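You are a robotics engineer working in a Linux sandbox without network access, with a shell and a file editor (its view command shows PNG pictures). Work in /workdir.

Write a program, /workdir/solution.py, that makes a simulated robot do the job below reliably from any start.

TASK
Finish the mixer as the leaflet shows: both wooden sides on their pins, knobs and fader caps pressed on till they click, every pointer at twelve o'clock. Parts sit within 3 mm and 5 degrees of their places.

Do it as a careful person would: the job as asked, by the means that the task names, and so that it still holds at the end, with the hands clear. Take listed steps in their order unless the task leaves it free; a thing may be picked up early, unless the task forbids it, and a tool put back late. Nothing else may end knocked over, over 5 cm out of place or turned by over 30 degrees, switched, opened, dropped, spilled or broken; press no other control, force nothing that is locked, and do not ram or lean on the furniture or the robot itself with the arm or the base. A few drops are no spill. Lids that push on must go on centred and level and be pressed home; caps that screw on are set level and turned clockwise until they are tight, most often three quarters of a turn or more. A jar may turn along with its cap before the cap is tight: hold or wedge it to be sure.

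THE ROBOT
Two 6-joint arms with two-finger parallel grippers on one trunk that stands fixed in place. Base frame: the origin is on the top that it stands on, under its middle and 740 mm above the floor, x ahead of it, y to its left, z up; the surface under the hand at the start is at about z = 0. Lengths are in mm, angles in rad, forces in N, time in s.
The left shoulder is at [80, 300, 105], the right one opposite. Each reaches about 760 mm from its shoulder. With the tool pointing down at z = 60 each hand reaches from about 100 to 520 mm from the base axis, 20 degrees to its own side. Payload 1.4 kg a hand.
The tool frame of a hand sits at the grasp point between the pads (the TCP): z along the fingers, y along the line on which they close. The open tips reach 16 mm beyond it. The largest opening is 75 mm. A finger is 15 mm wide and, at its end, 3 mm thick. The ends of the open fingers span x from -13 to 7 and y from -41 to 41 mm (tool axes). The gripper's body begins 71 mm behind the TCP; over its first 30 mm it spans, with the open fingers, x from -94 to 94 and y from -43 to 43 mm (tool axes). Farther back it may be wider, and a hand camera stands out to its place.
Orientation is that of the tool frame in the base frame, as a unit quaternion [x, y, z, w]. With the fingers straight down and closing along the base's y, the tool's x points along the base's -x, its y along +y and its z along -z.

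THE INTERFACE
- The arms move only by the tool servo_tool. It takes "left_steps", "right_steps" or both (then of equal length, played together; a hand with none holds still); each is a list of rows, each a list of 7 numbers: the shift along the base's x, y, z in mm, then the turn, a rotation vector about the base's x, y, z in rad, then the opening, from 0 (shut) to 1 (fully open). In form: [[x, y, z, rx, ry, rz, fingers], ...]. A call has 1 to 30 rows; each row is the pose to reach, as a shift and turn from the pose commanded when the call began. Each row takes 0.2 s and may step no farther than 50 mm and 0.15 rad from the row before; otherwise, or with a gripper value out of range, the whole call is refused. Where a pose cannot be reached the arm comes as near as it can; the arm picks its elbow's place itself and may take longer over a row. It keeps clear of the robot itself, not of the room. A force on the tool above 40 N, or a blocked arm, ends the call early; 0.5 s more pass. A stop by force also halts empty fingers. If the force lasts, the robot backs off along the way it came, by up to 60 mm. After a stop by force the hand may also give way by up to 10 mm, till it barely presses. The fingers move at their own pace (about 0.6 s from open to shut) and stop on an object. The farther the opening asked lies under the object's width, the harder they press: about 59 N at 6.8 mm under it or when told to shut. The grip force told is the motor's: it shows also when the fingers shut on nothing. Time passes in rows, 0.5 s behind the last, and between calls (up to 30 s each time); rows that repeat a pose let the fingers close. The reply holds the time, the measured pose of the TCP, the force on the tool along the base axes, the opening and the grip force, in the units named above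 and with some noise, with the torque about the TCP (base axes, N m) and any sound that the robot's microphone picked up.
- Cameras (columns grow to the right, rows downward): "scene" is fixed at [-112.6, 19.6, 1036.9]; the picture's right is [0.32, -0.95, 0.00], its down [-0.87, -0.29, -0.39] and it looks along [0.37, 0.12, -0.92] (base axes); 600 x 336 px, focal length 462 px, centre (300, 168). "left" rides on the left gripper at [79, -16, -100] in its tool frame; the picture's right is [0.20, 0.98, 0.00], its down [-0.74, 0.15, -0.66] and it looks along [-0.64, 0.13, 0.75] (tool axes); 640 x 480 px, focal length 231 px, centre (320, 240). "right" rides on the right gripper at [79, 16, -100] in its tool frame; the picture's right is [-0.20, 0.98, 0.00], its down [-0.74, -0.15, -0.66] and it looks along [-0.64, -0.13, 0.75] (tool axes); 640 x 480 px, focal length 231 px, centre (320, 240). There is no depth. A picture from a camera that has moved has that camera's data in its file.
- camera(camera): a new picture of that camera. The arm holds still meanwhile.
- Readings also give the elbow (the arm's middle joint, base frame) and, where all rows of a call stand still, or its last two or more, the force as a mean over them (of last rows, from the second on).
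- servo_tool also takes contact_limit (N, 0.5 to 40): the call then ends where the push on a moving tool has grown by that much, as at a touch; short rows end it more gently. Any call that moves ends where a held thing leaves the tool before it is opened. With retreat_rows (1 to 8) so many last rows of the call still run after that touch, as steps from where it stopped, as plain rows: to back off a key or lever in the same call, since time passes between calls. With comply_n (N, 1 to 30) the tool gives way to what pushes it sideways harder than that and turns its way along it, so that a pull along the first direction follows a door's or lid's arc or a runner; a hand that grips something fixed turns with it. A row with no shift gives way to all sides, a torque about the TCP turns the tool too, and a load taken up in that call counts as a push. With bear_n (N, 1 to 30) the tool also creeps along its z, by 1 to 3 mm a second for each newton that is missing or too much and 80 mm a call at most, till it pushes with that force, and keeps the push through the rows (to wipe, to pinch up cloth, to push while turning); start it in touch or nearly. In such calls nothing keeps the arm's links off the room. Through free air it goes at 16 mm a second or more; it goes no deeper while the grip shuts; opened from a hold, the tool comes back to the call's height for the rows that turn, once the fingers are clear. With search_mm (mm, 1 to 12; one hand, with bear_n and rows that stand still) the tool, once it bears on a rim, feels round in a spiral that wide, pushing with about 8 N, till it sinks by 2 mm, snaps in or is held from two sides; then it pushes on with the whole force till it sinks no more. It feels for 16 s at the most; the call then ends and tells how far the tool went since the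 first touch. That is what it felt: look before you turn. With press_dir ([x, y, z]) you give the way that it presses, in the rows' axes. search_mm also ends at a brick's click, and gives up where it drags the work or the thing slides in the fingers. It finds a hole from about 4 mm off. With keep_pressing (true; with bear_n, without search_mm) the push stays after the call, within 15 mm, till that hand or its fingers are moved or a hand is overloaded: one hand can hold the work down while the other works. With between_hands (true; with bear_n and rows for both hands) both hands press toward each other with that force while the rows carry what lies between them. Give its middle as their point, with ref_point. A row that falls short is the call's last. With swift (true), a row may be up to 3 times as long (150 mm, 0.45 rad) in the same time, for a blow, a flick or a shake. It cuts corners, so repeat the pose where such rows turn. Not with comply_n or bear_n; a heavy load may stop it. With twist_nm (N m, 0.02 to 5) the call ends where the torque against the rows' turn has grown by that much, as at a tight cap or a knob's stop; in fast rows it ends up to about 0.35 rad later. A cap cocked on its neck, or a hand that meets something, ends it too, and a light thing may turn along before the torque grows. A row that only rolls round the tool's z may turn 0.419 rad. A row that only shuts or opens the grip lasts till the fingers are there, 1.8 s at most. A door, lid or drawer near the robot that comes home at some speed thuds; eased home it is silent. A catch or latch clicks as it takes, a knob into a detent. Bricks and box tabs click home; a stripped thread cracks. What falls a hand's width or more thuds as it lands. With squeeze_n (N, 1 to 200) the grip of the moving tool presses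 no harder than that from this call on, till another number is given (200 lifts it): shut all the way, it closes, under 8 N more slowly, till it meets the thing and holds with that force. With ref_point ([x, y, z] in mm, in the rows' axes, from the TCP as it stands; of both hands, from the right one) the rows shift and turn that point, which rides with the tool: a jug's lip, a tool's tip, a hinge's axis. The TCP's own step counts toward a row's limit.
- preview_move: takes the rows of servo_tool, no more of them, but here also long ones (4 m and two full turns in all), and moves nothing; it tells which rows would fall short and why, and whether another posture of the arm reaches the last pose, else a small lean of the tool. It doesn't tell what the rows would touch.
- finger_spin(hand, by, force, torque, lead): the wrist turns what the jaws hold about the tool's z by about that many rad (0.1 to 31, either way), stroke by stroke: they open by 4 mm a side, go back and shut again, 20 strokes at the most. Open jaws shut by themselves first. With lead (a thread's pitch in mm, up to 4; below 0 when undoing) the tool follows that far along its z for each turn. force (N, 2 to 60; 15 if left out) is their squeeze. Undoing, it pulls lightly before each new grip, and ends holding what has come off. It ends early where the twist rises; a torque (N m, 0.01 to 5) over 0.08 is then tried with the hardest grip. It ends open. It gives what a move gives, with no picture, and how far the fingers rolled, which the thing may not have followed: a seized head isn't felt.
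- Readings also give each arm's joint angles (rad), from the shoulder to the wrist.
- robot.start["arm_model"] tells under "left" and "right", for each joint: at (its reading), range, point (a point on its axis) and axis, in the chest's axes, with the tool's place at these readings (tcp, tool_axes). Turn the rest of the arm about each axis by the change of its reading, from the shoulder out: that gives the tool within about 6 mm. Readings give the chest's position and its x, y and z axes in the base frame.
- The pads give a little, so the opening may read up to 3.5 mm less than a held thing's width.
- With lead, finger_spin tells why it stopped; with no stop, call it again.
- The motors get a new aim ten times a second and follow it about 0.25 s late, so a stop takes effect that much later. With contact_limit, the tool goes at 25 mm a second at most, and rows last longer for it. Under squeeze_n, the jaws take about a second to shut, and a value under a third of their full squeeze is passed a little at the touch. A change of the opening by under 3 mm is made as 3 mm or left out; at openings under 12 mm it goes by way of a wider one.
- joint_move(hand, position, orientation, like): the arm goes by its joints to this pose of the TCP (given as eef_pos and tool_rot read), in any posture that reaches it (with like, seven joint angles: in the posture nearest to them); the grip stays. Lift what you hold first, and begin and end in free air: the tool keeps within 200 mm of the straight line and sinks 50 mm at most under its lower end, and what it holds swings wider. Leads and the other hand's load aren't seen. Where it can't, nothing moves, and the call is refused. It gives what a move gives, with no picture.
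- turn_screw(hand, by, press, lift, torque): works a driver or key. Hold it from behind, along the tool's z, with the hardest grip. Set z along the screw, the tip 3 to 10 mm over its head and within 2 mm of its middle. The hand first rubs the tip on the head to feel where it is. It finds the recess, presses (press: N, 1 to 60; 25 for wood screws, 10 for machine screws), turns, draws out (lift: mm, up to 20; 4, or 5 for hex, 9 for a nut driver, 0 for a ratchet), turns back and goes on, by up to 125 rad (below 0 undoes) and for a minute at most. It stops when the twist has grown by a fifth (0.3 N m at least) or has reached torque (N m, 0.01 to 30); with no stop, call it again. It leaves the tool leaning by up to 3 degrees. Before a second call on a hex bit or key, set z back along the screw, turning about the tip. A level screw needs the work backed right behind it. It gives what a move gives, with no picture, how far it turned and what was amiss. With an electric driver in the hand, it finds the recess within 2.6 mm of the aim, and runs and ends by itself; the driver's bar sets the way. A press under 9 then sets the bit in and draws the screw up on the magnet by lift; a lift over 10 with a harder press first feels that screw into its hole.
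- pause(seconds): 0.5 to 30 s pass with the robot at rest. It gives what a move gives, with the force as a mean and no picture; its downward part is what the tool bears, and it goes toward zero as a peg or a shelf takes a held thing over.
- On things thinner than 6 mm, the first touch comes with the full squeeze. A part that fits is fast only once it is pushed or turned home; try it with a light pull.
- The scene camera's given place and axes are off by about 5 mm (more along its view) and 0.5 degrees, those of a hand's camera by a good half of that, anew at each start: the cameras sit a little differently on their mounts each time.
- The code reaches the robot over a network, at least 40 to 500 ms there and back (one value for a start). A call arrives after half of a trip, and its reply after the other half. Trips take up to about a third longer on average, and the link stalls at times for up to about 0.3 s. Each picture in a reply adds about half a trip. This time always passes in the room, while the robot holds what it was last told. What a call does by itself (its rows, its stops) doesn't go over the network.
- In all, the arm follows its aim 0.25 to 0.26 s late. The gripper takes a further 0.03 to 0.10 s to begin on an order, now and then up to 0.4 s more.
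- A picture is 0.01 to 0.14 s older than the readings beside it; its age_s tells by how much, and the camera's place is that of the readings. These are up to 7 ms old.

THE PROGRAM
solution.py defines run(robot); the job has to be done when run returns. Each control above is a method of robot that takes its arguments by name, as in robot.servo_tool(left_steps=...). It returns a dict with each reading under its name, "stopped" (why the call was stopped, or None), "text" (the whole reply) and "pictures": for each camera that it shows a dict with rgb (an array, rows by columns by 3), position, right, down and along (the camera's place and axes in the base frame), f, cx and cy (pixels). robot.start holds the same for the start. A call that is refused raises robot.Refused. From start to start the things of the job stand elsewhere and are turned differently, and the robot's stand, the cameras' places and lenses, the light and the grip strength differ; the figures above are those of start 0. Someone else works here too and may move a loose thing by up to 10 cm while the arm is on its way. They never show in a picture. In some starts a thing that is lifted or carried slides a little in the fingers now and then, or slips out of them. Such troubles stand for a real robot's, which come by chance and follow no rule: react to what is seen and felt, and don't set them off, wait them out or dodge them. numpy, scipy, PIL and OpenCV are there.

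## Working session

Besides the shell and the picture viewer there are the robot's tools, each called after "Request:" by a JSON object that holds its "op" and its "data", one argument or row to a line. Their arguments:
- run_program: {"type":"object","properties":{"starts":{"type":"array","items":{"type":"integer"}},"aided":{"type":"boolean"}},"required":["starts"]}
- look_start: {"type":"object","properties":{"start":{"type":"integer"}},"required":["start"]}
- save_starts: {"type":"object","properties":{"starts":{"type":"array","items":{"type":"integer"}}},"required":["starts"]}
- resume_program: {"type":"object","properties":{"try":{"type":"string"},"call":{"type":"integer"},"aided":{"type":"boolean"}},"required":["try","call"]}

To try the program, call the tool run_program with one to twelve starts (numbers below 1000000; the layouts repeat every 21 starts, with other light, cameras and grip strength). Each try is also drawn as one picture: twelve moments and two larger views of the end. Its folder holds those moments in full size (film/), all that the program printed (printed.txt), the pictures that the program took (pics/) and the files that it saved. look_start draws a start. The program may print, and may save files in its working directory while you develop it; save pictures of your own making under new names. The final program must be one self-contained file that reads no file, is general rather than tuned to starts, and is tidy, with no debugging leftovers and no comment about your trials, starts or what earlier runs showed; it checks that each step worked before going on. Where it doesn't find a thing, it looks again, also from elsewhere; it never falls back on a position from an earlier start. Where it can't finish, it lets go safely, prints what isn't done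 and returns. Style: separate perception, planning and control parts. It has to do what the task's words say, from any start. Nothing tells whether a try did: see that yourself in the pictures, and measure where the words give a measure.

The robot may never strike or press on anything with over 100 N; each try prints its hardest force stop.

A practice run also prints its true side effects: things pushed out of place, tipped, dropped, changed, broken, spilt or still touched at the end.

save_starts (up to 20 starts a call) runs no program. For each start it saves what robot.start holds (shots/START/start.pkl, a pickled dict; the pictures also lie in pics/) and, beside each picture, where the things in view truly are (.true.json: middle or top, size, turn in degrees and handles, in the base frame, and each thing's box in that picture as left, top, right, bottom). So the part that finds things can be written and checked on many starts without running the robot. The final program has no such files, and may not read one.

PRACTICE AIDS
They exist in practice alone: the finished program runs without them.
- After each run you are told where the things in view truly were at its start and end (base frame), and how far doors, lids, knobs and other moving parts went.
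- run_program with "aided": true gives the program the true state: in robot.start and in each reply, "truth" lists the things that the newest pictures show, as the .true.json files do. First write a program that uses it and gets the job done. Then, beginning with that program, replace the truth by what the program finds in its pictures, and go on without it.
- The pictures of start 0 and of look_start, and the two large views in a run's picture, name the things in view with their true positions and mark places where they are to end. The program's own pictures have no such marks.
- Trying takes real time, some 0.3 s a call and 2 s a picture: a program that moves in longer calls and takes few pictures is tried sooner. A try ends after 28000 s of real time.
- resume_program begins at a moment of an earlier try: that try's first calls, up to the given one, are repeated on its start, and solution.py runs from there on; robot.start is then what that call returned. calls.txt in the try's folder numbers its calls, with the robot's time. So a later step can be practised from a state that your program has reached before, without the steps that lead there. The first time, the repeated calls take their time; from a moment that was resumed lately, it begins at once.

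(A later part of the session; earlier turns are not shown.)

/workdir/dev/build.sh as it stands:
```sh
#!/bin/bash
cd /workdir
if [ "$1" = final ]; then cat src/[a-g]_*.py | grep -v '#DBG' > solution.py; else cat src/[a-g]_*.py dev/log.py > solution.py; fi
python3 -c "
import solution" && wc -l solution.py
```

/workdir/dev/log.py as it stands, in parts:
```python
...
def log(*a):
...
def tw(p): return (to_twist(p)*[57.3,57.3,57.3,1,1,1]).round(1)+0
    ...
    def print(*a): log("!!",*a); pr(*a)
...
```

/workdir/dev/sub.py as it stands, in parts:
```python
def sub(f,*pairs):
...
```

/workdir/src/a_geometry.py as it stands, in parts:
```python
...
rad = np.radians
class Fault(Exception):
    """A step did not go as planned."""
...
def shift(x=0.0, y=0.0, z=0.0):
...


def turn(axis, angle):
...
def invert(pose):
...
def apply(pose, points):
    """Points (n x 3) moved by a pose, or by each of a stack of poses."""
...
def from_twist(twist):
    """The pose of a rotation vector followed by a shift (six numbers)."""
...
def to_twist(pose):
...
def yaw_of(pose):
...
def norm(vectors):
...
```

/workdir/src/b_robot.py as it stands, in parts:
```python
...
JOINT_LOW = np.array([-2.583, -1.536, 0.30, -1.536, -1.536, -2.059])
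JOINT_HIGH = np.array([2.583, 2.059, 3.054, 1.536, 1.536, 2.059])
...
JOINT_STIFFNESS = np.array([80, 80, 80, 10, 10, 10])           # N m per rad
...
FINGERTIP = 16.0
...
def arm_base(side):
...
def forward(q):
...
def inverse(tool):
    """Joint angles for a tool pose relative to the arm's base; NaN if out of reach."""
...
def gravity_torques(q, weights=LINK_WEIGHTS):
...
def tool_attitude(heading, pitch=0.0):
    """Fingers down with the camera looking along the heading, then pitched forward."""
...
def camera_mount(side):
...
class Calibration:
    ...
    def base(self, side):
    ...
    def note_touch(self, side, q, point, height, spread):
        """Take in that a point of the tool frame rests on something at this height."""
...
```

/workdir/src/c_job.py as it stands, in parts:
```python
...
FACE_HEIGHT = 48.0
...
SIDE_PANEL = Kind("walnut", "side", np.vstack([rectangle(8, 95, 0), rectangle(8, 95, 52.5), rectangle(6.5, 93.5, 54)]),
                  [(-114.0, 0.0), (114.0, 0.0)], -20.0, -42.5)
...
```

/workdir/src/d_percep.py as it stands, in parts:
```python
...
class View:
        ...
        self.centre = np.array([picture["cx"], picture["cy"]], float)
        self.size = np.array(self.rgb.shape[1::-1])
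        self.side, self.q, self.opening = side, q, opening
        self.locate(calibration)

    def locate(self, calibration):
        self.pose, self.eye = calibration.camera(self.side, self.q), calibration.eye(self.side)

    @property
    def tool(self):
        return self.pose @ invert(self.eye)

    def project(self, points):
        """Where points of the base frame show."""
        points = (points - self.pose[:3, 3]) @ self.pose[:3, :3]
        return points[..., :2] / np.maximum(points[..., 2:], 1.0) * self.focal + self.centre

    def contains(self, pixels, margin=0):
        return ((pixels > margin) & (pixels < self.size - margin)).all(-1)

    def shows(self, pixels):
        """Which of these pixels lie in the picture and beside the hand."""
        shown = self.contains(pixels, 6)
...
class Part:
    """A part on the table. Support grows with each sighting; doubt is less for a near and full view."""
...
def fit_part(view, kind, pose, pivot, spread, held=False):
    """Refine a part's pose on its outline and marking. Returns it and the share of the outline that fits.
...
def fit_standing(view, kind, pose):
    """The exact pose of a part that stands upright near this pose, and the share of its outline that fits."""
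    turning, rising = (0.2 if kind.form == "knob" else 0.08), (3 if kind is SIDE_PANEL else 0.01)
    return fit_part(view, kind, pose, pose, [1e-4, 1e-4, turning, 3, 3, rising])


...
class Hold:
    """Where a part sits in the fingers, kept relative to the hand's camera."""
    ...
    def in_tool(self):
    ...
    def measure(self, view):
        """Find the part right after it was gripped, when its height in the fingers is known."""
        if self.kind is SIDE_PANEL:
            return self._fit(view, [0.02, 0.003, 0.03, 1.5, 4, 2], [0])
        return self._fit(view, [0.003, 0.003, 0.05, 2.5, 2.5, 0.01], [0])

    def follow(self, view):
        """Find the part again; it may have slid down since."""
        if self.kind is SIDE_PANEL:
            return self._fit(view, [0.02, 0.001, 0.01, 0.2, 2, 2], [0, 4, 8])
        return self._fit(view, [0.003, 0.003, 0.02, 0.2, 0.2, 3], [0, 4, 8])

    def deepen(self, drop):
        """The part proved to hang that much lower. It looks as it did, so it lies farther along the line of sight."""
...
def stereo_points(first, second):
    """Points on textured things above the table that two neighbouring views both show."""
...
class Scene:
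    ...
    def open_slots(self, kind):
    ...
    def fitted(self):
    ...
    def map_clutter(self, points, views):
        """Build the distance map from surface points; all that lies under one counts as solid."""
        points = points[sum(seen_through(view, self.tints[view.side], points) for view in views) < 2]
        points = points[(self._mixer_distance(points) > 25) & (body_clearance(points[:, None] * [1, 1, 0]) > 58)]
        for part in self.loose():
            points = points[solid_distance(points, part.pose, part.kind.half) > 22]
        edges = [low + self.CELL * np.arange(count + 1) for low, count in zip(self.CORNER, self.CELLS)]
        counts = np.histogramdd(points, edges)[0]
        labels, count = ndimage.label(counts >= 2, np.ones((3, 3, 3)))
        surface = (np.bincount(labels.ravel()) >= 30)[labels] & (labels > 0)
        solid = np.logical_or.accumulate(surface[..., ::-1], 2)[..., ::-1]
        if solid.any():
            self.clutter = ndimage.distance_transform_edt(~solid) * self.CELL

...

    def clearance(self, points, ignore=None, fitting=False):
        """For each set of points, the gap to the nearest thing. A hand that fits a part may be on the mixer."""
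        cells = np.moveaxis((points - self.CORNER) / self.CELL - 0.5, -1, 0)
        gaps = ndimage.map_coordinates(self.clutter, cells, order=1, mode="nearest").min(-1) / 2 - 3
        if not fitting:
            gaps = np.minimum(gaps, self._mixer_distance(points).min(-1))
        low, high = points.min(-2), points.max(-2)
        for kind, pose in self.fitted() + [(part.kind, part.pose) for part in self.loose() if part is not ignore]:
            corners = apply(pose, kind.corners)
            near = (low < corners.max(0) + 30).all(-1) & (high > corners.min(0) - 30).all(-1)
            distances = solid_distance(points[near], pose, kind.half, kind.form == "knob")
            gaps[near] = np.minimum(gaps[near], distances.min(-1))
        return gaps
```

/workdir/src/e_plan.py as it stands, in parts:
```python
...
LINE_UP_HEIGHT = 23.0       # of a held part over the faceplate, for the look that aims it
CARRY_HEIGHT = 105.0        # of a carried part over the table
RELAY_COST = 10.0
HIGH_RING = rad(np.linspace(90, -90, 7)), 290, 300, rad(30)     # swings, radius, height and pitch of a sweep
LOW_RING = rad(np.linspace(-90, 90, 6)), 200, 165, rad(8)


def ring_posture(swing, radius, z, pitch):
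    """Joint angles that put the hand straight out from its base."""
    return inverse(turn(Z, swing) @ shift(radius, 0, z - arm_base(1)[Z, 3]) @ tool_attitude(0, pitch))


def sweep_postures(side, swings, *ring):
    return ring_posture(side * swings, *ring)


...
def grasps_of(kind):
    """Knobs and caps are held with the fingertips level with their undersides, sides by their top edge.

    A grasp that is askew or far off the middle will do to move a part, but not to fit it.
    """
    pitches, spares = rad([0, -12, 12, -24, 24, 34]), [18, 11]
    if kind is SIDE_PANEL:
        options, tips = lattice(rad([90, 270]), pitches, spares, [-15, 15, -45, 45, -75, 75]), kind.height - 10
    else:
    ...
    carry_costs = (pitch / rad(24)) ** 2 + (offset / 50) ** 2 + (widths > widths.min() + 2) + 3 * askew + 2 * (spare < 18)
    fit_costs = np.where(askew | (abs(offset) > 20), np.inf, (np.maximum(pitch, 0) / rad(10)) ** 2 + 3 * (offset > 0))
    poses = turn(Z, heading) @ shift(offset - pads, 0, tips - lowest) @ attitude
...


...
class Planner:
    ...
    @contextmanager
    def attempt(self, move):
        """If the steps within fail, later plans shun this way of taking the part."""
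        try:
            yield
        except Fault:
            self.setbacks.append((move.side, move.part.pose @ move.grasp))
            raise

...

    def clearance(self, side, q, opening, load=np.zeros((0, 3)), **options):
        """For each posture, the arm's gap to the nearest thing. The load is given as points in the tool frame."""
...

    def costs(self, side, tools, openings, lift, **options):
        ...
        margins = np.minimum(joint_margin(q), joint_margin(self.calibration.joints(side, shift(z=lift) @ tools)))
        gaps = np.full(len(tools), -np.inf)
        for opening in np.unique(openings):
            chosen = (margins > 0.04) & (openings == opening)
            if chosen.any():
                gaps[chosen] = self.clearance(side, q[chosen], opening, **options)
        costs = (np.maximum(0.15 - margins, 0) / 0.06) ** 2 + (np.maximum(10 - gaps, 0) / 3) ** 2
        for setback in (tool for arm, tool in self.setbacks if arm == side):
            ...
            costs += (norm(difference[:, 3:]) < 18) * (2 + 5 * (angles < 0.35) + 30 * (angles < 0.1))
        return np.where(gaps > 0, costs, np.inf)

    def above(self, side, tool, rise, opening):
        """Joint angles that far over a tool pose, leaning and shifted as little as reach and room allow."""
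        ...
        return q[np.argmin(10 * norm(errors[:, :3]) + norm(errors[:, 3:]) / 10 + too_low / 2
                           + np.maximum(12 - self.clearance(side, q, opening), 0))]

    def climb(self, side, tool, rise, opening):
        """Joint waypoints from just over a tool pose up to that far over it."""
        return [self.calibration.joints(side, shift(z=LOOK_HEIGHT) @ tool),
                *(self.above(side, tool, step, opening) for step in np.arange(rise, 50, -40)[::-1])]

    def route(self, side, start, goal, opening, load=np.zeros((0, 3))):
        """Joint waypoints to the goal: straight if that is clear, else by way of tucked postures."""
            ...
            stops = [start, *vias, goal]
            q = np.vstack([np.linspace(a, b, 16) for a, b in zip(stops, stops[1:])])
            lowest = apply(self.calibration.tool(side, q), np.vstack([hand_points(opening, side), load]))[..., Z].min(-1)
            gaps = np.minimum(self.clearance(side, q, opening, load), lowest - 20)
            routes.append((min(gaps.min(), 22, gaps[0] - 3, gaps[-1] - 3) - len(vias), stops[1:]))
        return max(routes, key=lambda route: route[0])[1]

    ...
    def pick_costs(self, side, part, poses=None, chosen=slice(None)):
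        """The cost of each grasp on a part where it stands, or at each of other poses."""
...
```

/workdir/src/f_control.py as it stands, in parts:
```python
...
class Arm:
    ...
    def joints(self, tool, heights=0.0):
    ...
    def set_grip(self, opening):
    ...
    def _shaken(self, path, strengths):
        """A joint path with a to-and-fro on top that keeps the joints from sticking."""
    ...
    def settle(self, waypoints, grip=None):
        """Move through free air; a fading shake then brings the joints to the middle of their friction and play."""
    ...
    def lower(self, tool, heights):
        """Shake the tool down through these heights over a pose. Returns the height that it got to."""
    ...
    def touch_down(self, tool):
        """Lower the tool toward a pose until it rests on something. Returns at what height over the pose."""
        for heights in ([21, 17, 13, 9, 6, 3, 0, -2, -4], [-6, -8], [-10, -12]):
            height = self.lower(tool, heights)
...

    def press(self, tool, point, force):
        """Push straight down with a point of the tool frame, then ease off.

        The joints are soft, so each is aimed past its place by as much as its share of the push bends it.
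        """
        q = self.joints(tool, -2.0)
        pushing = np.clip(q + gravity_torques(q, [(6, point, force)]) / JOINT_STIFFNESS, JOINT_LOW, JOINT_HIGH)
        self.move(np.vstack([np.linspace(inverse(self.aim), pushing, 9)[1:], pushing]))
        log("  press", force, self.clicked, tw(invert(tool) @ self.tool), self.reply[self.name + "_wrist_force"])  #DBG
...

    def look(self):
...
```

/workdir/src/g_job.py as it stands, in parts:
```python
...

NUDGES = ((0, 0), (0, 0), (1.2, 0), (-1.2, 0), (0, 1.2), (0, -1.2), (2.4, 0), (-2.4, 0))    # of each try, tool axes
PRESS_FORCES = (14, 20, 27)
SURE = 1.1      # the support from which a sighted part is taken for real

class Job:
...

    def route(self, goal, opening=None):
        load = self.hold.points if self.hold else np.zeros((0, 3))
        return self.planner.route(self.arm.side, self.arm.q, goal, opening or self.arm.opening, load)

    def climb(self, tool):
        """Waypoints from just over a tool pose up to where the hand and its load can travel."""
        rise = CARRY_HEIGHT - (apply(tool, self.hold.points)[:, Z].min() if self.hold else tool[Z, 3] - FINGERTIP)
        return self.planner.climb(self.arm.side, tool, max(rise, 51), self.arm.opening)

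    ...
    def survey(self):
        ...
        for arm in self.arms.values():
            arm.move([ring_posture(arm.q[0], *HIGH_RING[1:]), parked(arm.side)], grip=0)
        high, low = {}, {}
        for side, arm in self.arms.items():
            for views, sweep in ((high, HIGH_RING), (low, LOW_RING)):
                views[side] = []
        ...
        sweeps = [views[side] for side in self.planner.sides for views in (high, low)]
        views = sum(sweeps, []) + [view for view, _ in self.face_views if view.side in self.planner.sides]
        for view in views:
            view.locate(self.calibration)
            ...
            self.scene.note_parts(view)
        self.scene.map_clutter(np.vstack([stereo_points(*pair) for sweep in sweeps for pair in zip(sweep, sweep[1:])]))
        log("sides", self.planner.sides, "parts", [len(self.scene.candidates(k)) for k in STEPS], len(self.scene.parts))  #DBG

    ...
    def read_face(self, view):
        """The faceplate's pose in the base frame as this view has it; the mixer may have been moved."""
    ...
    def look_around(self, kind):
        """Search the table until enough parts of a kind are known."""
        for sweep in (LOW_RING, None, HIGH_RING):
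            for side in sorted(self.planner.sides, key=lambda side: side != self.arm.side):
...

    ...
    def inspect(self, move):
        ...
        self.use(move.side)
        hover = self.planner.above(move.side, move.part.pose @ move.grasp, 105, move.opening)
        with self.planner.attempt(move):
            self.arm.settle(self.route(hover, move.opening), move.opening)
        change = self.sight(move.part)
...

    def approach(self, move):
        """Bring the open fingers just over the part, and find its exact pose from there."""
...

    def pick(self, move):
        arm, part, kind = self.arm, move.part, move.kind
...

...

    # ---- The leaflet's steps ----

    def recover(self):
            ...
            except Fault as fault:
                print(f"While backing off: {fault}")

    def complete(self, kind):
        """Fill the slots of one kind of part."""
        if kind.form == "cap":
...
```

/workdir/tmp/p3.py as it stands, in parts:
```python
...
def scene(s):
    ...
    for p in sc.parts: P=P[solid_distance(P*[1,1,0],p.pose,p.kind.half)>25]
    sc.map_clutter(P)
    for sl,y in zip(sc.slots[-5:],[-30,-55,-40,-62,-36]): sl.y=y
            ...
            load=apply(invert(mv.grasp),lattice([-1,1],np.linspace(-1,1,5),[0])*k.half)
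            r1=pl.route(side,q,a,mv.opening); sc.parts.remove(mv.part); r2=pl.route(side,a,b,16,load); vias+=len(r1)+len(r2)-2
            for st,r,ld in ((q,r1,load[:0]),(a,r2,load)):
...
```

```bash
cd /workdir; cat dev/sub.py; cat > tmp/e1.py <<'E'
exec(open('dev/sub.py').read())
sub('d_percep.py',
('''(3 if kind is SIDE_PANEL else 0.01)
    return fit_part(view, kind, pose, pose, [1e-4, 1e-4, turning, 3, 3, rising])''','''0
    return fit_part(view, kind, pose, pose, [1e-4, 1e-4, turning, 3, 3, 0.01])'''),
('''turning, rising = (0.2 if kind.form == "knob" else 0.08), 0''','''turning = 0.2 if kind.form == "knob" else 0.08'''),
('''[0.02, 0.003, 0.03, 1.5, 4, 2], [0])''','''[0.003, 0.003, 0.02, 1.5, 4, 0.01], [0])'''),
('''[0.003, 0.003, 0.05, 2.5, 2.5, 0.01]''','''[0.003, 0.003, 0.018, 2.5, 2.5, 0.01]'''),
('''[0.02, 0.001, 0.01, 0.2, 2, 2], [0, 4, 8])''','''[0.001, 0.001, 0.01, 0.2, 2, 0.01], [0])'''),
('''[0.003, 0.003, 0.02, 0.2, 0.2, 3], [0, 4, 8])''','''[0.003, 0.003, 0.003, 0.2, 0.2, 3], [0, 4, 8])'''),
('''            self.clutter = ndimage.distance_transform_edt(~solid) * self.CELL''',
 '''            self.clutter = (ndimage.distance_transform_edt(~solid) - ndimage.distance_transform_edt(solid)) * self.CELL'''),
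('''    def clearance(self, points, ignore=None, fitting=False):
        """For each set of points, the gap to the nearest thing. A hand that fits a part may be on the mixer."""
        cells = np.moveaxis((points - self.CORNER) / self.CELL - 0.5, -1, 0)
        gaps = ndimage.map_coordinates(self.clutter, cells, order=1, mode="nearest").min(-1) / 2 - 3
''','''    def clearance(self, points, ignore=None, fitting=False, leeway=0.0):
        """For each set of points, the gap to the nearest thing.

        A hand that fits a part may be on the mixer. The clutter is only roughly known: its distance
        counts half, and the leeway is added to that.
        """
        cells = np.moveaxis((points - self.CORNER) / self.CELL - 0.5, -1, 0)
        gaps = ndimage.map_coordinates(self.clutter, cells, order=1, mode="nearest").min(-1) / 2 - 3 + leeway
'''))
sub('e_plan.py',
('''RELAY_COST = 10.0
HIGH_RING = rad(np.linspace(90, -90, 7)), 290, 300, rad(30)     # swings, radius, height and pitch of a sweep
LOW_RING = rad(np.linspace(-90, 90, 6)), 200, 165, rad(8)


def ring_posture(swing, radius, z, pitch):
    """Joint angles that put the hand straight out from its base."""
    return inverse(turn(Z, swing) @ shift(radius, 0, z - arm_base(1)[Z, 3]) @ tool_attitude(0, pitch))


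def sweep_postures(side, swings, *ring):
    return ring_posture(side * swings, *ring)
''','''SIDE_GRIP = 15.0            # how far the fingertips reach down over a side
RELAY_COST = 10.0
HIGH_RING = rad(np.linspace(90, -90, 7)), 290, 300, rad(30), 0      # swings, radius, height, pitch and roll of a sweep
LOW_RING = rad(np.linspace(-90, 90, 6)), 200, 165, rad(8), 0
NEAR_RING = rad(np.linspace(60, -60, 3)), 200, 165, rad(8), rad(-90)
NO_LOAD = np.zeros((0, 3))


def ring_posture(swing, radius, z, pitch):
    """Joint angles that put the hand straight out from its base."""
    return inverse(turn(Z, swing) @ shift(radius, 0, z - arm_base(1)[Z, 3]) @ tool_attitude(0, pitch))


def sweep_postures(side, swings, radius, z, pitch, roll):
    return ring_posture(side * swings, radius, z, pitch) + [0, 0, 0, 0, 0, side * roll]
'''),
('''    pitches, spares = rad([0, -12, 12, -24, 24, 34]), [18, 11]''','''    pitches, spares = rad([0, -12, 12, -24, 24, 34, 44]), [18, 11]'''),
('''[-15, 15, -45, 45, -75, 75]), kind.height - 10''','''[-25, 25, -55, 55, -80, 80]), kind.height - SIDE_GRIP'''),
('''(abs(offset) > 20)''','''(abs(offset) > 30)'''),
('''opening, load=np.zeros((0, 3)), **options):''','''opening, load=NO_LOAD, **options):'''),
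('''        gaps = np.full(len(tools), -np.inf)
        for opening in np.unique(openings):
            chosen = (margins > 0.04) & (openings == opening)
            if chosen.any():
                gaps[chosen] = self.clearance(side, q[chosen], opening, **options)
''','''        gaps, possible = np.zeros(len(tools)), margins > 0.04
        for opening in np.unique(openings[possible]):
            chosen = possible & (openings == opening)
            gaps[chosen] = self.clearance(side, q[chosen], opening, **options)
            chosen &= gaps <= 0
            if chosen.any():
                possible[chosen] = self.clearance(side, q[chosen], opening, leeway=14, **options) > 0
'''),
('''        return np.where(gaps > 0, costs, np.inf)''','''        return np.where(possible, costs + 15 * (gaps <= 0), np.inf)'''),
('''    def above(self, side, tool, rise, opening):''','''    def above(self, side, tool, rise, opening, load=NO_LOAD):'''),
('''np.maximum(12 - self.clearance(side, q, opening), 0))]''','''np.maximum(12 - self.clearance(side, q, opening, load), 0))]'''),
('''    def climb(self, side, tool, rise, opening):''','''    def climb(self, side, tool, rise, opening, load):'''),
('''self.above(side, tool, step, opening) for''','''self.above(side, tool, step, opening, load) for'''),
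('''    def route(self, side, start, goal, opening, load=np.zeros((0, 3))):''','''    def route(self, side, start, goal, opening, load):'''),
('''            q = np.vstack([np.linspace(a, b, 16) for a, b in zip(stops, stops[1:])])
''','''            q = np.vstack([np.linspace(a, b, 2 + int(norm((b - a) * [22, 20, 16, 12, 10, 6])))[1:]
                           for a, b in zip(stops, stops[1:])])
'''),
('''            routes.append((min(gaps.min(), 22, gaps[0] - 3, gaps[-1] - 3) - len(vias), stops[1:]))
        return max(routes, key=lambda route: route[0])[1]''','''            routes.append((np.exp(-gaps[gaps < 22] / 5).sum() + 0.2 * len(vias), stops[1:]))
            if routes[-1][0] < 0.3:
                break
        return min(routes, key=lambda route: route[0])[1]'''))
E
python3 tmp/e1.py; cat > tmp/n1.py <<'E'
exec(open('/workdir/dev/base.py').read())
for side in (1,-1):
  Q=sweep_postures(side,*NEAR_RING)
  for q in Q:
    cam=arm_base(side)@forward(q)@camera_mount(side); print(side,q,cam[:3,3]-[60,300*side,0],cam[:3,2])
E
python3 tmp/n1.py
```

```text
def sub(f,*pairs):
    f='/workdir/src/'+f; s=open(f).read()
    for a,b in pairs:
        assert s.count(a)==1,(f,a,s.count(a))
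        s=s.replace(a,b)
    open(f,'w').write(s)
1 [ 1.05 -0.22  1.85  1.38 -0.   -1.57] [  0.68 246.18 268.39] [ 0.67 -0.12 -0.73]
1 [ 0.   -0.22  1.85  1.38  0.   -1.57] [213.54 122.5  268.39] [ 0.24 -0.64 -0.73]
1 [-1.05 -0.22  1.85  1.38  0.   -1.57] [ 212.86 -123.68  268.39] [-0.44 -0.53 -0.73]
-1 [-1.05 -0.22  1.85  1.38  0.    1.57] [   0.68 -246.18  268.39] [ 0.67  0.12 -0.73]
-1 [ 0.   -0.22  1.85  1.38  0.    1.57] [ 213.54 -122.5   268.39] [ 0.24  0.64 -0.73]
-1 [ 1.05 -0.22  1.85  1.38 -0.    1.57] [212.86 123.68 268.39] [-0.44  0.53 -0.73]
```

```bash
cd /workdir; cat > tmp/e2.py <<'E'
exec(open('dev/sub.py').read())
sub('e_plan.py',
('''    def attempt(self, move):
        """If the steps within fail, later plans shun this way of taking the part."""''','''    def attempt(self, side, tool):
        """If the steps within fail, later plans shun this tool pose."""'''),
('''append((move.side, move.part.pose @ move.grasp))''','''append((side, tool))'''))
sub('f_control.py',
('''[-6, -8], [-10, -12]):''','''[-6, -8], [-10, -13], [-16, -20]):'''),
('''    def press(self, tool, point, force):
        """Push straight down with a point of the tool frame, then ease off.

        The joints are soft, so each is aimed past its place by as much as its share of the push bends it.
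        """
        q = self.joints(tool, -2.0)
        pushing = np.clip(q + gravity_torques(q, [(6, point, force)]) / JOINT_STIFFNESS, JOINT_LOW, JOINT_HIGH)
''','''    def _pushing(self, tool, point, force):
        """The joint aims with which a point of the tool frame pushes straight down at this pose.

        The joints are soft, so each is aimed past its place by as much as its share of the push bends it.
        """
        q = self.joints(tool, -2.0 * np.sign(force))
        return np.clip(q + gravity_torques(q, [(6, point, force)]) / JOINT_STIFFNESS, JOINT_LOW, JOINT_HIGH)

    def circle(self, tool, point):
        """Feel round a pose in a spiral while bearing down lightly."""
        angles, radii = np.arange(21) * 0.9, np.linspace(0.5, 4, 21)
        path = self._pushing(shift(radii * np.cos(angles), radii * np.sin(angles)) @ tool, point, 2.5)
        self.move(self._shaken(path, np.full(len(path), 1.2)))

    def press(self, tool, point, force):
        """Push straight down, or pull up if the force is negative; then ease off."""
        pushing = self._pushing(tool, point, force)
'''))
s=open('src/g_job.py').read()
a=s.index('    def pick(self, move):'); b=s.index('    # ---- The leaflet')
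s=s[:a]+'''    def grip(self, move, part_pose):
        """Close the fingers on a part. They centre it; the other ways it stays as it stood."""
        arm, kind = self.arm, move.kind
        error = to_twist(invert(part_pose) @ arm.tool @ invert(move.grasp)) * [1, 0, 0, 0, 1, 1] * (kind is SIDE_PANEL)
        arm.set_grip(0)
        log("  grip", arm.opening)  #DBG
        if not 2 * kind.half[X] - 4 < arm.opening < np.ptp(apply(invert(move.grasp), kind.corners)[:, Y]) + 2.5:
            arm.set_grip(move.opening)
            raise Fault("it was not gripped")
        self.hold = Hold(move, self.calibration, invert(from_twist(error) @ move.grasp))

    def pick(self, move):
        arm, part, kind = self.arm, move.part, move.kind
        self.approach(move)
        tool = part.pose @ move.grasp
        with self.planner.attempt(move.side, tool):
            if self.planner.pick_costs(move.side, part)[move.choice] == np.inf:
                raise Fault("there is no room for the fingers")
            height = arm.lower(tool, np.linspace(22, 0, 8)) if kind is SIDE_PANEL else arm.touch_down(tool)
            log("  down", tw(invert(tool) @ arm.tool), "h", round(height, 1))  #DBG
            if height > 7:
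                raise Fault("the fingers landed on something")
            if kind is not SIDE_PANEL:
                self.calibration.note_touch(arm.side, arm.q, invert(move.grasp)[:3, 3], 0, 1.5)
            self.grip(move, part.pose)
        self.scene.parts.remove(part)
        arm.move(self.climb(tool))

    def release(self, opening):
        self.arm.set_grip(opening)
        self.hold = None

    def put_down(self, place):
        move, arm = self.hold.move, self.arm
        tool = place @ move.grasp
        descent = self.climb(tool)[::-1]
        with self.planner.attempt(move.side, tool):
            arm.settle(self.route(descent[0]) + descent)
            height = arm.touch_down(tool)
        log("  put down", place[:2, 3], round(height, 1))  #DBG
        self.release(move.opening)
        self.scene.parts.append(Part(move.kind, place, 4.0, 300.0))
        arm.move(self.climb(tool))

    # ---- Fitting a part ----

    def line_up(self, place):
        """Hover with the part over a place on the faceplate. Returns the tool pose that would put it there."""
        tool = self.calibration.face() @ place @ invert(self.hold.in_tool)
        for _ in range(3):
            self.arm.settle(self.arm.joints(tool, LINE_UP_HEIGHT))
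            view = self.arm.look()
            face = self.read_face(view)
            self.hold.follow(view)
            tool = face @ place @ invert(self.hold.in_tool)
            error = to_twist(invert(shift(z=LINE_UP_HEIGHT) @ tool) @ self.arm.tool)
            log("  lined up", tw(from_twist(error)))  #DBG
            if norm(error[3:]) < 4.5 and norm(error[:3]) < rad(3):
                return tool
        raise Fault("it could not be lined up")

    def engage(self, place):
        """Start the part on its pins, shaft or lever. Returns the tool pose at which it will be home."""
        arm, kind = self.arm, self.hold.kind
        for nudge in NUDGES:
            tool, start = self.line_up(place) @ shift(*nudge), LINE_UP_HEIGHT
            if kind is SIDE_PANEL:
                start, outward = -12, self.calibration.face()[:3, X] * 2 * np.sign(place[X, 3])
                if arm.lower(shift(*outward) @ tool, np.linspace(19, start, 9)) > start + 5:
                    log("  caught on the edge")  #DBG
                    continue
            entry = shift(z=kind.entry) @ tool
            miss = arm.lower(entry, np.r_[np.arange(start - kind.entry - 2, 3.5, -2), 3:-5:-1, -6, -8])
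            log("  engage", nudge, round(miss, 1), tw(invert(tool) @ arm.tool)[3:5])  #DBG
            if miss > 10:
                raise Fault("something is in its way")
            if miss > -4:
                arm.circle(shift(z=miss) @ entry, self.hold.in_tool[:3, 3])
                log("  circled", tw(invert(entry) @ arm.tool)[3:])  #DBG
                miss = arm.lower(entry, [-3, -6, -8])
                log("  engage", "(c)", round(miss, 1), tw(invert(tool) @ arm.tool)[3:5])  #DBG
            if miss < -4:
                return shift(z=kind.seat) @ tool
            if kind is not SIDE_PANEL and abs(miss) > 1:
                self.hold.deepen(miss)
        raise Fault("it would not go on")

    def click_home(self, seated):
        """Push the held knob or cap onto its seat, harder each time, until it clicks; then let go."""
        arm, point = self.arm, self.hold.in_tool[:3, 3]
        for force in PRESS_FORCES:
            arm.press(seated, point, force)
            if arm.clicked:
                self.calibration.note_touch(arm.side, arm.q, point, FACE_HEIGHT + self.hold.kind.seat, 0.6)
                self.release(arm.opening + 10)
                return True
        raise Fault("it would not click")

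    def slide_home(self, seated):
        """Let the held side down as far as the fingers can go, then press on its top. True if that is level as it should be."""
        arm, move = self.arm, self.hold.move
        top = seated @ self.hold.in_tool @ shift(z=SIDE_GRIP) @ move.grasp
        arm.lower(seated, np.linspace(13, 5, 5))
        log("  lowered", tw(invert(seated) @ arm.tool))  #DBG
        self.release(arm.opening + 10)
        arm.move(arm.joints(top, [0, 10, 20]))
        arm.set_grip(0)
        arm.lower(top, np.linspace(17, -2, 8))
        arm.press(top, [0, 0, FINGERTIP], PRESS_FORCES[0])
        height = arm.tool[Z, 3] - top[Z, 3]
        log("  top", round(height, 1))  #DBG
        arm.move(arm.joints(top, [10, 20]))
        return abs(height) < 4

    def check(self, move, place, seated):
        """Look at a part that was fitted. Returns its pose in the base frame, and how far it is turned."""
        arm = self.arm
        arm.settle(arm.joints(seated, [arm.tool[Z, 3] - seated[Z, 3] + 5, 32]))
        view = arm.look()
        face = self.read_face(view)
        self.face_views.append((view, invert(view.pose) @ face))
        home = face @ place @ shift(z=move.kind.seat)
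        pose, share = fit_standing(view, move.kind, home)
        log("  check", round(share, 2), tw(invert(home) @ pose))  #DBG
        return pose, yaw_of(invert(home) @ pose)

    def take_off(self, move, pose):
        """Grip a part that sits wrongly on the mixer and draw it off."""
        arm, tool = self.arm, pose @ move.grasp
        arm.set_grip(2 * move.kind.half[X] + 11)
        arm.lower(tool, np.linspace(27, 5 if move.kind is SIDE_PANEL else 0.5, 9))
        self.grip(move, pose)
        for force in PULL_FORCES:
            if arm.clicked:
                arm.press(tool, self.hold.in_tool[:3, 3], -force)
        if arm.clicked:
            self.release(arm.opening + 10)
            raise Fault("it sits askew and would not come off")
        move.slot.filled = False
        arm.move(self.climb(tool))

    def fit(self, move):
        """Put the held part on its slot; if the check finds it wrong, take it off and start again."""
        arm, slot, kind = self.arm, move.slot, move.kind
        place = shift(slot.x, slot.y) @ turn(Z, move.flip)
        test = kind.colour == "red" and len(self.scene.open_slots(kind)) == 3 and TEST  #DBG
        for tries_left in (2, 1, 0):
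            if not self.hold.measure(arm.look()):
                raise Fault("it was not seen in the fingers")
            arm.move(self.route(self.climb(self.calibration.face() @ place @ shift(z=kind.seat) @ move.grasp)[-1]))
            arm.clicked = False
            seated = self.engage(place)
            if test and tries_left == 2: seated = self.engage(place @ turn(Z, rad(9)))  #DBG
            slot.filled = home = self.slide_home(seated) if kind is SIDE_PANEL else self.click_home(seated)
            pose, error = self.check(move, place, seated)
            if home and abs(error) < MOST_ASKEW or not tries_left:
                break
            self.take_off(move, pose)
        arm.move(self.climb(seated)[1:])

'''+s[b:]
open('src/g_job.py','w').write(s)
sub('g_job.py',
('''NUDGES = ((0, 0), (0, 0), (1.2, 0), (-1.2, 0), (0, 1.2), (0, -1.2), (2.4, 0), (-2.4, 0))    # of each try, tool axes
PRESS_FORCES = (14, 20, 27)
''','''NUDGES = ((0, 0), (0, 0), (1.5, 0), (-1.5, 0), (0, 1.5), (0, -1.5))     # of each try, in tool axes
PRESS_FORCES, PULL_FORCES = (14, 20, 27), (6, 10, 14, 20)
MOST_ASKEW = rad(4.2)
TEST = True  #DBG
'''),
('''    def route(self, goal, opening=None):
        load = self.hold.points if self.hold else np.zeros((0, 3))
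        return self.planner.route(self.arm.side, self.arm.q, goal, opening or self.arm.opening, load)
''','''    @property
    def load(self):
        return self.hold.points if self.hold else NO_LOAD

    def route(self, goal, opening=None):
        return self.planner.route(self.arm.side, self.arm.q, goal, opening or self.arm.opening, self.load)
'''),
('''(apply(tool, self.hold.points)[:, Z].min() if''','''(apply(tool, self.load)[:, Z].min() if'''),
('''max(rise, 51), self.arm.opening)''','''max(rise, 51), self.arm.opening, self.load)'''),
('''        high, low = {}, {}
        for side, arm in self.arms.items():
            for views, sweep in ((high, HIGH_RING), (low, LOW_RING)):''','''        high, low, near = {}, {}, {}
        for side, arm in self.arms.items():
            for views, sweep in ((high, HIGH_RING), (low, LOW_RING), (near, NEAR_RING)):'''),
('''*HIGH_RING[1:]), parked''','''*HIGH_RING[1:4]), parked'''),
('''        views = sum(sweeps, []) + [view for view, _ in self.face_views if view.side in self.planner.sides]
''','''        others = sum(near.values(), []) + [view for view, _ in self.face_views]
        views = sum(sweeps, []) + [view for view in others if view.side in self.planner.sides]
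'''),
('''        self.scene.map_clutter(np.vstack([stereo_points(*pair) for sweep in sweeps for pair in zip(sweep, sweep[1:])]))''',
'''        pairs = [pair for sweep in sweeps for pair in zip(sweep, sweep[1:])]
        self.scene.map_clutter(np.vstack([stereo_points(*pair) for pair in pairs]), views)'''),
('''(LOW_RING, None, HIGH_RING):''','''(LOW_RING, NEAR_RING, None, HIGH_RING):'''),
('''        hover = self.planner.above(move.side, move.part.pose @ move.grasp, 105, move.opening)
        with self.planner.attempt(move):''','''        planned = move.part.pose @ move.grasp
        hover = self.planner.above(move.side, planned, 105, move.opening)
        with self.planner.attempt(move.side, planned):'''),
('''        with self.planner.attempt(move):
            arm.move(self.route(descent[0], move''','''        with self.planner.attempt(move.side, planned):
            arm.move(self.route(descent[0], move'''),
('''                print(f"While backing off: {fault}")
''','''                print(f"While backing off: {fault}")
        if self.hold:
            raise Fault("the part in the hand could not be put down")
'''))
E
python3 tmp/e2.py && dev/build.sh
sed -i 's/sc.map_clutter(P)$/sc.tints={}; sc.map_clutter(P,[]) /' tmp/p3.py; sed -i 's/r1=pl.route(side,q,a,mv.opening)/r1=pl.route(side,q,a,mv.opening,NO_LOAD)/' tmp/p3.py; grep -n "seen_through(view" src/d_percep.py
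```

```text
1822 solution.py
500:def seen_through(view, tint, points):
583:        points = points[sum(seen_through(view, self.tints[view.side], points) for view in views) < 2]
```

```bash
cd /workdir; cat > tmp/e3.py <<'E'
exec(open('dev/sub.py').read())
sub('g_job.py',
('''        arm.move(arm.joints(top, [10, 20]))
        return abs(height) < 4''','''        return abs(height) < 4'''),
('''[arm.tool[Z, 3] - seated[Z, 3] + 5, 32]))''','''np.linspace(arm.tool[Z, 3] - seated[Z, 3], 32, 4)[1:]))'''),
('''TEST = True  #DBG
''',''),
('''== 3 and TEST''','''== 3 and "truth" in arm.robot.start'''))
E
python3 tmp/e3.py; dev/build.sh; sed -i 's/sc.map_clutter(P,\[\]) /sc.tints={1:1}; globals().update(seen_through=lambda v,t,p:np.zeros(len(p))); sc.map_clutter(P,[type("V",(),dict(side=1))])/' tmp/p3.py
(OMP_NUM_THREADS=1 python3 tmp/p3.py 0 1 2 3 4 5 6 7 8 9 10 > tmp/o1 2>&1 &) ; OMP_NUM_THREADS=1 python3 tmp/p3.py 11 12 13 14 15 16 17 18 19 20 > tmp/o2 2>&1; sleep 20; cat tmp/o1 tmp/o2 | cut -c1-220
```

```text
1820 solution.py
0 [1, -1] 7s vias 0 gap 16: bL*14/-24 gL9
1 [1, -1] 8s vias 1 gap 14: bR6 yR7 wR5/12
2 [1, -1] 7s vias 0 gap 12: rL7/24
3 [1, -1] 6s vias 1 gap 29: 
4 [1, -1] 6s vias 1 gap 23: bL8/-12
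5 [1, -1] 7s vias 3 gap 13: wL7/-24 rL6/-12 bR5
6 [1, -1] 6s vias 0 gap 18: 
7 [1, -1] 7s vias 0 gap 12: 
8 [1, -1] 6s vias 1 gap 12: 
9 [-1] 4s vias 0 gap 29: wR*17/34
10 [1, -1] 8s vias 0 gap 16: gL*23/12
11 [1, -1] 6s vias 0 gap 14: rR5/-24
12 [1, -1] 6s vias 0 gap 11: 
13 [1, -1] 7s vias 1 gap 9: 
14 [1, -1] 7s vias 0 gap 9: wR9/-12
15 [1, -1] 7s vias 0 gap 17: 
16 [1, -1] 8s vias 1 gap 8: wL*19/12 yL5
17 [1, -1] 6s vias 0 gap 19: 
18 [1, -1] 7s vias 0 gap 14: 
19 [1, -1] 6s vias 0 gap 24: rR9/-12 gR5/-12
20 [1, -1] 9s vias 2 gap 6: rR11/12
```

```bash
cd /workdir; python3 tmp/c2.py 019_start1 019_start16 019_start5 019_start0 2>&1 | cut -c1-300
```

```text
019_start1 106094 1.7 [('white', [447.0, -146.0], 39.5), ('white', [299.0, 358.0], 9.5)]
019_start16 110863 1.7 [('walnut', [583.0, 294.0], 13.0)]
019_start5 94015 1.6 [('walnut', [471.0, -631.0], 68.1), ('blue', [465.0, -226.0], 3.2)]
019_start0 107691 1.7 [('blue', [478.0, -89.0], 9.0)]
```

Request:
{"op": "run_program", "data": {
  "starts": [43,58],
  "aided": true
}}

```text
start 43: the program ran to its end; ended at 1179 s after 549 calls; force stops 0; side effects: none; picture: runs/020_start43/film.png
truly, at the start (base frame, mm): mixer middle [327.0, 20.0, 31.0], turned -90.0 degrees; walnut side panel middle [252.0, 171.0, 27.0], turned -91.0 degrees; walnut side panel middle [518.0, -253.0, 27.0], turned 94.0 degrees; red mixer knob middle [150.0, 98.0, 9.0], turned 51.0 degrees; red mixer knob middle [338.0, -246.0, 9.0], turned -104.0 degrees; red mixer knob middle [245.0, 348.0, 9.0], turned -1.0 degrees; red mixer knob middle [135.0, 31.0, 9.0], turned 161.0 degrees; blue mixer knob middle [372.0, 300.0, 9.0], turned 54.0 degrees; blue mixer knob middle [327.0, -135.0, 9.0], turned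 154.0 degrees; blue mixer knob middle [190.0, -235.0, 9.0], turned -96.0 degrees; blue mixer knob middle [369.0, 213.0, 9.0], turned -164.0 degrees; yellow mixer knob middle [274.0, -149.0, 9.0], turned -30.0 degrees; white fader cap middle [294.0, 364.0, 7.0], turned 12.0 degrees; white fader cap middle [420.0, -172.0, 7.0], turned -5.0 degrees; white fader cap middle [460.0, -134.0, 7.0], turned 29.0 degrees; green fader cap middle [280.0, 263.0, 7.0], turned 12.0 degrees
truly, at the end (base frame, mm): mixer middle [329.0, 22.0, 31.0], turned -89.0 degrees; walnut side panel middle [327.0, 136.0, 33.0], turned -89.0 degrees; walnut side panel middle [331.0, -92.0, 33.0], turned 91.0 degrees; red mixer knob middle [398.0, -15.0, 59.0], turned -77.0 degrees; red mixer knob middle [397.0, 25.0, 59.0], turned -88.0 degrees; red mixer knob middle [395.0, 105.0, 59.0], turned -87.0 degrees; red mixer knob middle [396.0, 65.0, 59.0], turned -89.0 degrees; blue mixer knob middle [353.0, 104.0, 59.0], turned -87.0 degrees; blue mixer knob middle [356.0, -16.0, 59.0], turned -90.0 degrees; blue mixer knob middle [355.0, 24.0, 59.0], turned -89.0 degrees; blue mixer knob middle [354.0, 64.0, 59.0], turned -86.0 degrees; yellow mixer knob middle [377.0, -58.0, 59.0], turned -89.0 degrees; white fader cap middle [289.0, 23.0, 57.0], turned 91.0 degrees; white fader cap middle [268.0, -18.0, 57.0], turned 91.0 degrees; white fader cap middle [273.0, 62.0, 57.0], turned -89.0 degrees; white fader cap middle [297.0, 103.0, 57.0], turned 91.0 degrees
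red knob: it sits askew and would not come off
The mixer is finished.

start 58: the program ran to its end; ended at 1466 s after 663 calls; force stops 0; side effects: none; picture: runs/020_start58/film.png
truly, at the start (base frame, mm): mixer middle [261.0, 96.0, 31.0], turned 96.0 degrees; walnut side panel middle [570.0, 322.0, 27.0], turned 92.0 degrees; walnut side panel middle [311.0, -73.0, 27.0], turned -92.0 degrees; red mixer knob middle [250.0, 311.0, 9.0], turned -42.0 degrees; red mixer knob middle [391.0, 360.0, 9.0], turned -72.0 degrees; red mixer knob middle [127.0, -58.0, 9.0], turned -127.0 degrees; blue mixer knob middle [414.0, 411.0, 9.0], turned -125.0 degrees; blue mixer knob middle [335.0, -145.0, 9.0], turned -54.0 degrees; blue mixer knob middle [94.0, -150.0, 9.0], turned -173.0 degrees; blue mixer knob middle [336.0, 308.0, 9.0], turned -118.0 degrees; yellow mixer knob middle [224.0, -140.0, 9.0], turned -52.0 degrees; white fader cap middle [211.0, 405.0, 7.0], turned -135.0 degrees; white fader cap middle [287.0, -172.0, 7.0], turned -49.0 degrees; white fader cap middle [205.0, 292.0, 7.0], turned -13.0 degrees; white fader cap middle [441.0, -31.0, 7.0], turned -127.0 degrees; green fader cap middle [423.0, 211.0, 7.0], turned 46.0 degrees
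truly, at the end (base frame, mm): mixer middle [262.0, 96.0, 31.0], turned 96.0 degrees; walnut side panel middle [312.0, -67.0, 8.0], turned 86.0 degrees; red mixer knob middle [190.0, 126.0, 59.0], turned 97.0 degrees; red mixer knob middle [199.0, 47.0, 59.0], turned 97.0 degrees; red mixer knob middle [195.0, 87.0, 59.0], turned 97.0 degrees; red mixer knob middle [203.0, 7.0, 59.0], turned 104.0 degrees; blue mixer knob middle [245.0, 12.0, 59.0], turned 96.0 degrees; blue mixer knob middle [236.0, 91.0, 59.0], turned 96.0 degrees; blue mixer knob middle [241.0, 51.0, 59.0], turned 96.0 degrees; yellow mixer knob middle [206.0, 170.0, 59.0], turned 97.0 degrees; white fader cap middle [319.0, 141.0, 57.0], turned -84.0 degrees; white fader cap middle [321.0, 60.0, 57.0], turned -84.0 degrees; white fader cap middle [302.0, 98.0, 57.0], turned -84.0 degrees; white fader cap middle [301.0, 18.0, 57.0], turned 95.0 degrees; green fader cap middle [289.0, 180.0, 57.0], turned 96.0 degrees; band t-shirt middle [317.0, 563.0, 30.0], its own corners (two of the hem, then the upper outer ends) [[211.0, 604.0, 3.0], [310.0, 496.0, 1.0], [320.0, 522.0, 1.0], [282.0, 644.0, 1.0]], the middle of its top edge [396.0, 550.0, 4.0], 19% lying open
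walnut side: it is not where it was seen
walnut side: it is not where it was seen
walnut side: it is not where it was seen
While backing off: a pose is out of reach
While backing off: a pose is out of reach
While backing off: a pose is out of reach
While backing off: a pose is out of reach
walnut side: it is not where it was seen
walnut side: it is not where it was seen
walnut side: it is not where it was seen
walnut side: it is not where it was seen
walnut side: it is not where it was seen
walnut side: it is not where it was seen
walnut side: it is not where it was seen
walnut side: it is not where it was seen
walnut side: it is not where it was seen
red knob: it sits askew and would not come off
blue knob: it is not where it was seen
blue knob: it is not where it was seen
blue knob: it is not where it was seen
Not fitted: walnut side, walnut side, blue knob
```

```bash
cd /workdir; python3 dev/brief.py '020_*' | cut -c1-420; grep -A14 "check.* [6-9]\.[0-9] \|check.* 1[0-9]\.[0-9] " runs/020_start43/log.txt | head -24 | cut -c1-200
```

```text
== 020_start43
105 sides [1, -1] parts [2, 4, 4, 1, 4, 1] 46
105 walnut L [251 167] p0 27 2.3 -114 h0.3 e-5.5 P14x d-2.1,-0.6,0.0 | top -0.0 chk0.51 1.8° -2.7 0.7
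133 walnut R [501 -266] p24 34 18.9 114 RELAY h1.6 | put down [180. -20.] 3.5
149 walnut hov[0.3, 1.9, 5.4] R [182 -15] p0 34 0.2 114 h3.0 e-6.2 P14x d0.0,-0.5,-0.1 | top 0.1 chk0.88 -0.4° 0.3 0.6
194 red R [147 98] p0 35 0.0 38 h0.2 e-0.4 | circled [-2.7 -0.9 7.6] e-9.1 e-7.6 P14 d-0.7,-0.6,0.8 chk0.86 11.8° 0.4 0.0 P-6 d-0.6,1.0,-1.4 P-10 d0.9,0.5,-0.9 P-14 d-0.5,1.8,-1.2 P-20 d0.0,4.9,-1.8 | !! red knob: it sits askew and would not come off
232 red L [129 32] p0 35 0.0 -42 h-0.1 lined[0.0, -0.1, 1.2, 4.6, -0.9, -1.4] face105[-0.1, -0.1, 0.7, -1.8, 2.9, 0.1] e0.1 | circled [0.9 -1.4 0.2] e0.1 e-0.9 | circled [0.4 -0.1 8.] e-8.7 P14 d0.7,0.4,-0.4 chk0.95 -0.4° -0.5 -0.2
263 red L [249 343] p0 35 0.5 -82 h-0.4 e-0.1 | circled [-2.3 1.8 -0.1] e0.4 e0.2 | circled [-0.7 2. -0.3] e-0.3 e-5.6 P14 d-1.2,0.3,-0.6 chk0.94 0.8° 0.4 -0.3
294 blue L [376 288] p0 35 0.1 -82 h-0.7 e-5.1 P14 d-0.7,-0.2,-0.1 chk0.97 2.9° 0.5 -0.1
315 blue L [368 203] p0 35 0.2 -42 h-0.6 e-7.3 P14 d-1.7,-0.1,-0.2 chk0.87 3.3° -0.5 -0.3
357 blue R [314 -143] p0 35 4.7 38 h-0.5 e-0.1 | circled [-0.1 -0.8 5.9] e-9.0 P14 d-0.7,0.2,-0.1 chk0.89 -1.1° -0.4 0.0
379 yellow R [261 -154] p0 34 6.3 80 h-0.8 e-0.4 | circled [-2. -0.4 7.] e-9.2 P14 d-0.3,-0.6,0.2 chk0.9 -0.7° 0.4 -0.2
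422 white L [281 210] p0 32 0.0 -42 h-0.5 e-0.8 | circled [-2. -2. 0.7] e-0.9 e-0.9 | circled [-0.8 -2.1 0.9] e-0.8 e-6.1 P14 d-2.7,0.3,0.5 chk0.95 0.4° 0.3 -0.2
453 white L [301 358] p0 32 4.9 -2 h-0.6 e-0.3 | circled [-0.4 -1.4 0.3] e-0.4 e-0.6 | circled [-1.9 -1.4 0.9] e-0.6 e-0.7 | circled [-1. -1.4 0.7] e-0.6 e-5.1 P14 d1.3,-0.1,0.6 chk0.92 -0.2° -0.4 0.0
489 white R [446 -145] p44 38 40.6 -82 RELAY h-0.2 | put down [160. 0.] 0.7
527 green L [283 258] p12 42 2.7 80 h-0.4 lined[0.0, 0.5, -0.1, 3.1, -0.6, 1.4] e-5.8 P14 d-1.0,-0.4,0.2 chk0.94 -0.2° -0.4 0.1
549 end 1178.8 NoneType: None | 
== 020_start58
107 sides [1, -1] parts [2, 4, 4, 1, 4, 1] 57
107 walnut L [314 -70] p0 34 0.8 114 | !! walnut side: it is not where it was seen
117 walnut | !! walnut side: it is not where it was seen
120 looking around for walnut side
166 walnut L [314 -70] p0 34 0.8 114 | !! walnut side: it is not where it was seen | !! While backing off: a pose is out of reach | !! While backing off: a pose is out of reach | !! While backing off: a pose is out of reach | !! While backing off: a pose is out of reach
172 walnut L [565 331] p34 34 27.0 114 RELAY h5.6 | put down [280. -80.] 19.7
187 walnut | !! walnut side: it is not where it was seen
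189 walnut | !! walnut side: it is not where it was seen
191 walnut | !! walnut side: it is not where it was seen
195 walnut | !! walnut side: it is not where it was seen
197 looking around for walnut side
305 walnut hov[-5.4, 15.2, 6.0] L [281 -82] p0 34 0.3 114 | !! walnut side: it is not where it was seen
314 walnut | !! walnut side: it is not where it was seen
317 walnut hov[2.5, 10.1, 3.2]
322 walnut | !! walnut side: it is not where it was seen
326 walnut | !! walnut side: it is not where it was seen
328 walnut | !! walnut side: it is not where it was seen
354 red R [129 -57] p0 35 0.0 -82 h-0.4 e-6.3 e-4.8 P14 d-0.8,-0.1,-0.1 chk0.94 7.9° -0.3 -0.1 P-6 d-1.1,0.2,-2.3 P-10 d-1.3,0.6,-2.3 P-14 d-1.0,0.5,-2.2 P-20 d-0.9,0.2,-2.5 | !! red knob: it sits askew and would not come off
494 blue
497 blue R [337 -140] p12 35 1.9 38 | !! blue knob: it is not where it was seen
507 looking around for blue knob
512 blue R [337 -141] p12 35 3.7 38 | !! blue knob: it is not where it was seen
520 looking around for blue knob
525 blue R [338 -140] p12 35 4.8 38 | !! blue knob: it is not where it was seen
663 end 1465.9 NoneType: None | 
219   check 0.86 [ 0.   0.  11.8  0.4  0.   0. ]
222   grip 15.4
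223   press -6 True [-0.2  0.   0.2 -0.3  0.6 -2.1] [-4.1, -1.8, -8.8]
224   eased [-0.2  0.   0.3 -0.6  1.  -1.4]
225   press -10 True [-0.3 -0.1  0.4 -0.1  1.6 -3. ] [-1.7, -0.4, -9.1]
226   eased [ 0.   0.1  0.5  0.9  0.5 -0.9]
227   press -14 True [-0.6  0.   0.7 -0.1  2.5 -5. ] [1.0, 1.0, -12.8]
228   eased [-0.1  0.   0.9 -0.5  1.8 -1.2]
229   press -20 True [-1.3  0.2  0.5  0.   5.2 -8.2] [1.5, 2.5, -15.5]
230   eased [-0.7  0.   0.6  0.   4.9 -1.8]
231 !! red knob: it sits askew and would not come off
232 red knob L at [128.  33.] pitch 0 open 35 cost 0.5 slot -42  503.7
236   recognise [1. 1. 1. 1. 1.]
236   hover [ 0.   0.  -1.  -1.1  0.9  0. ]
236   -> L at [129.  32.] pitch 0 open 35 cost 0.0 slot -42 
```

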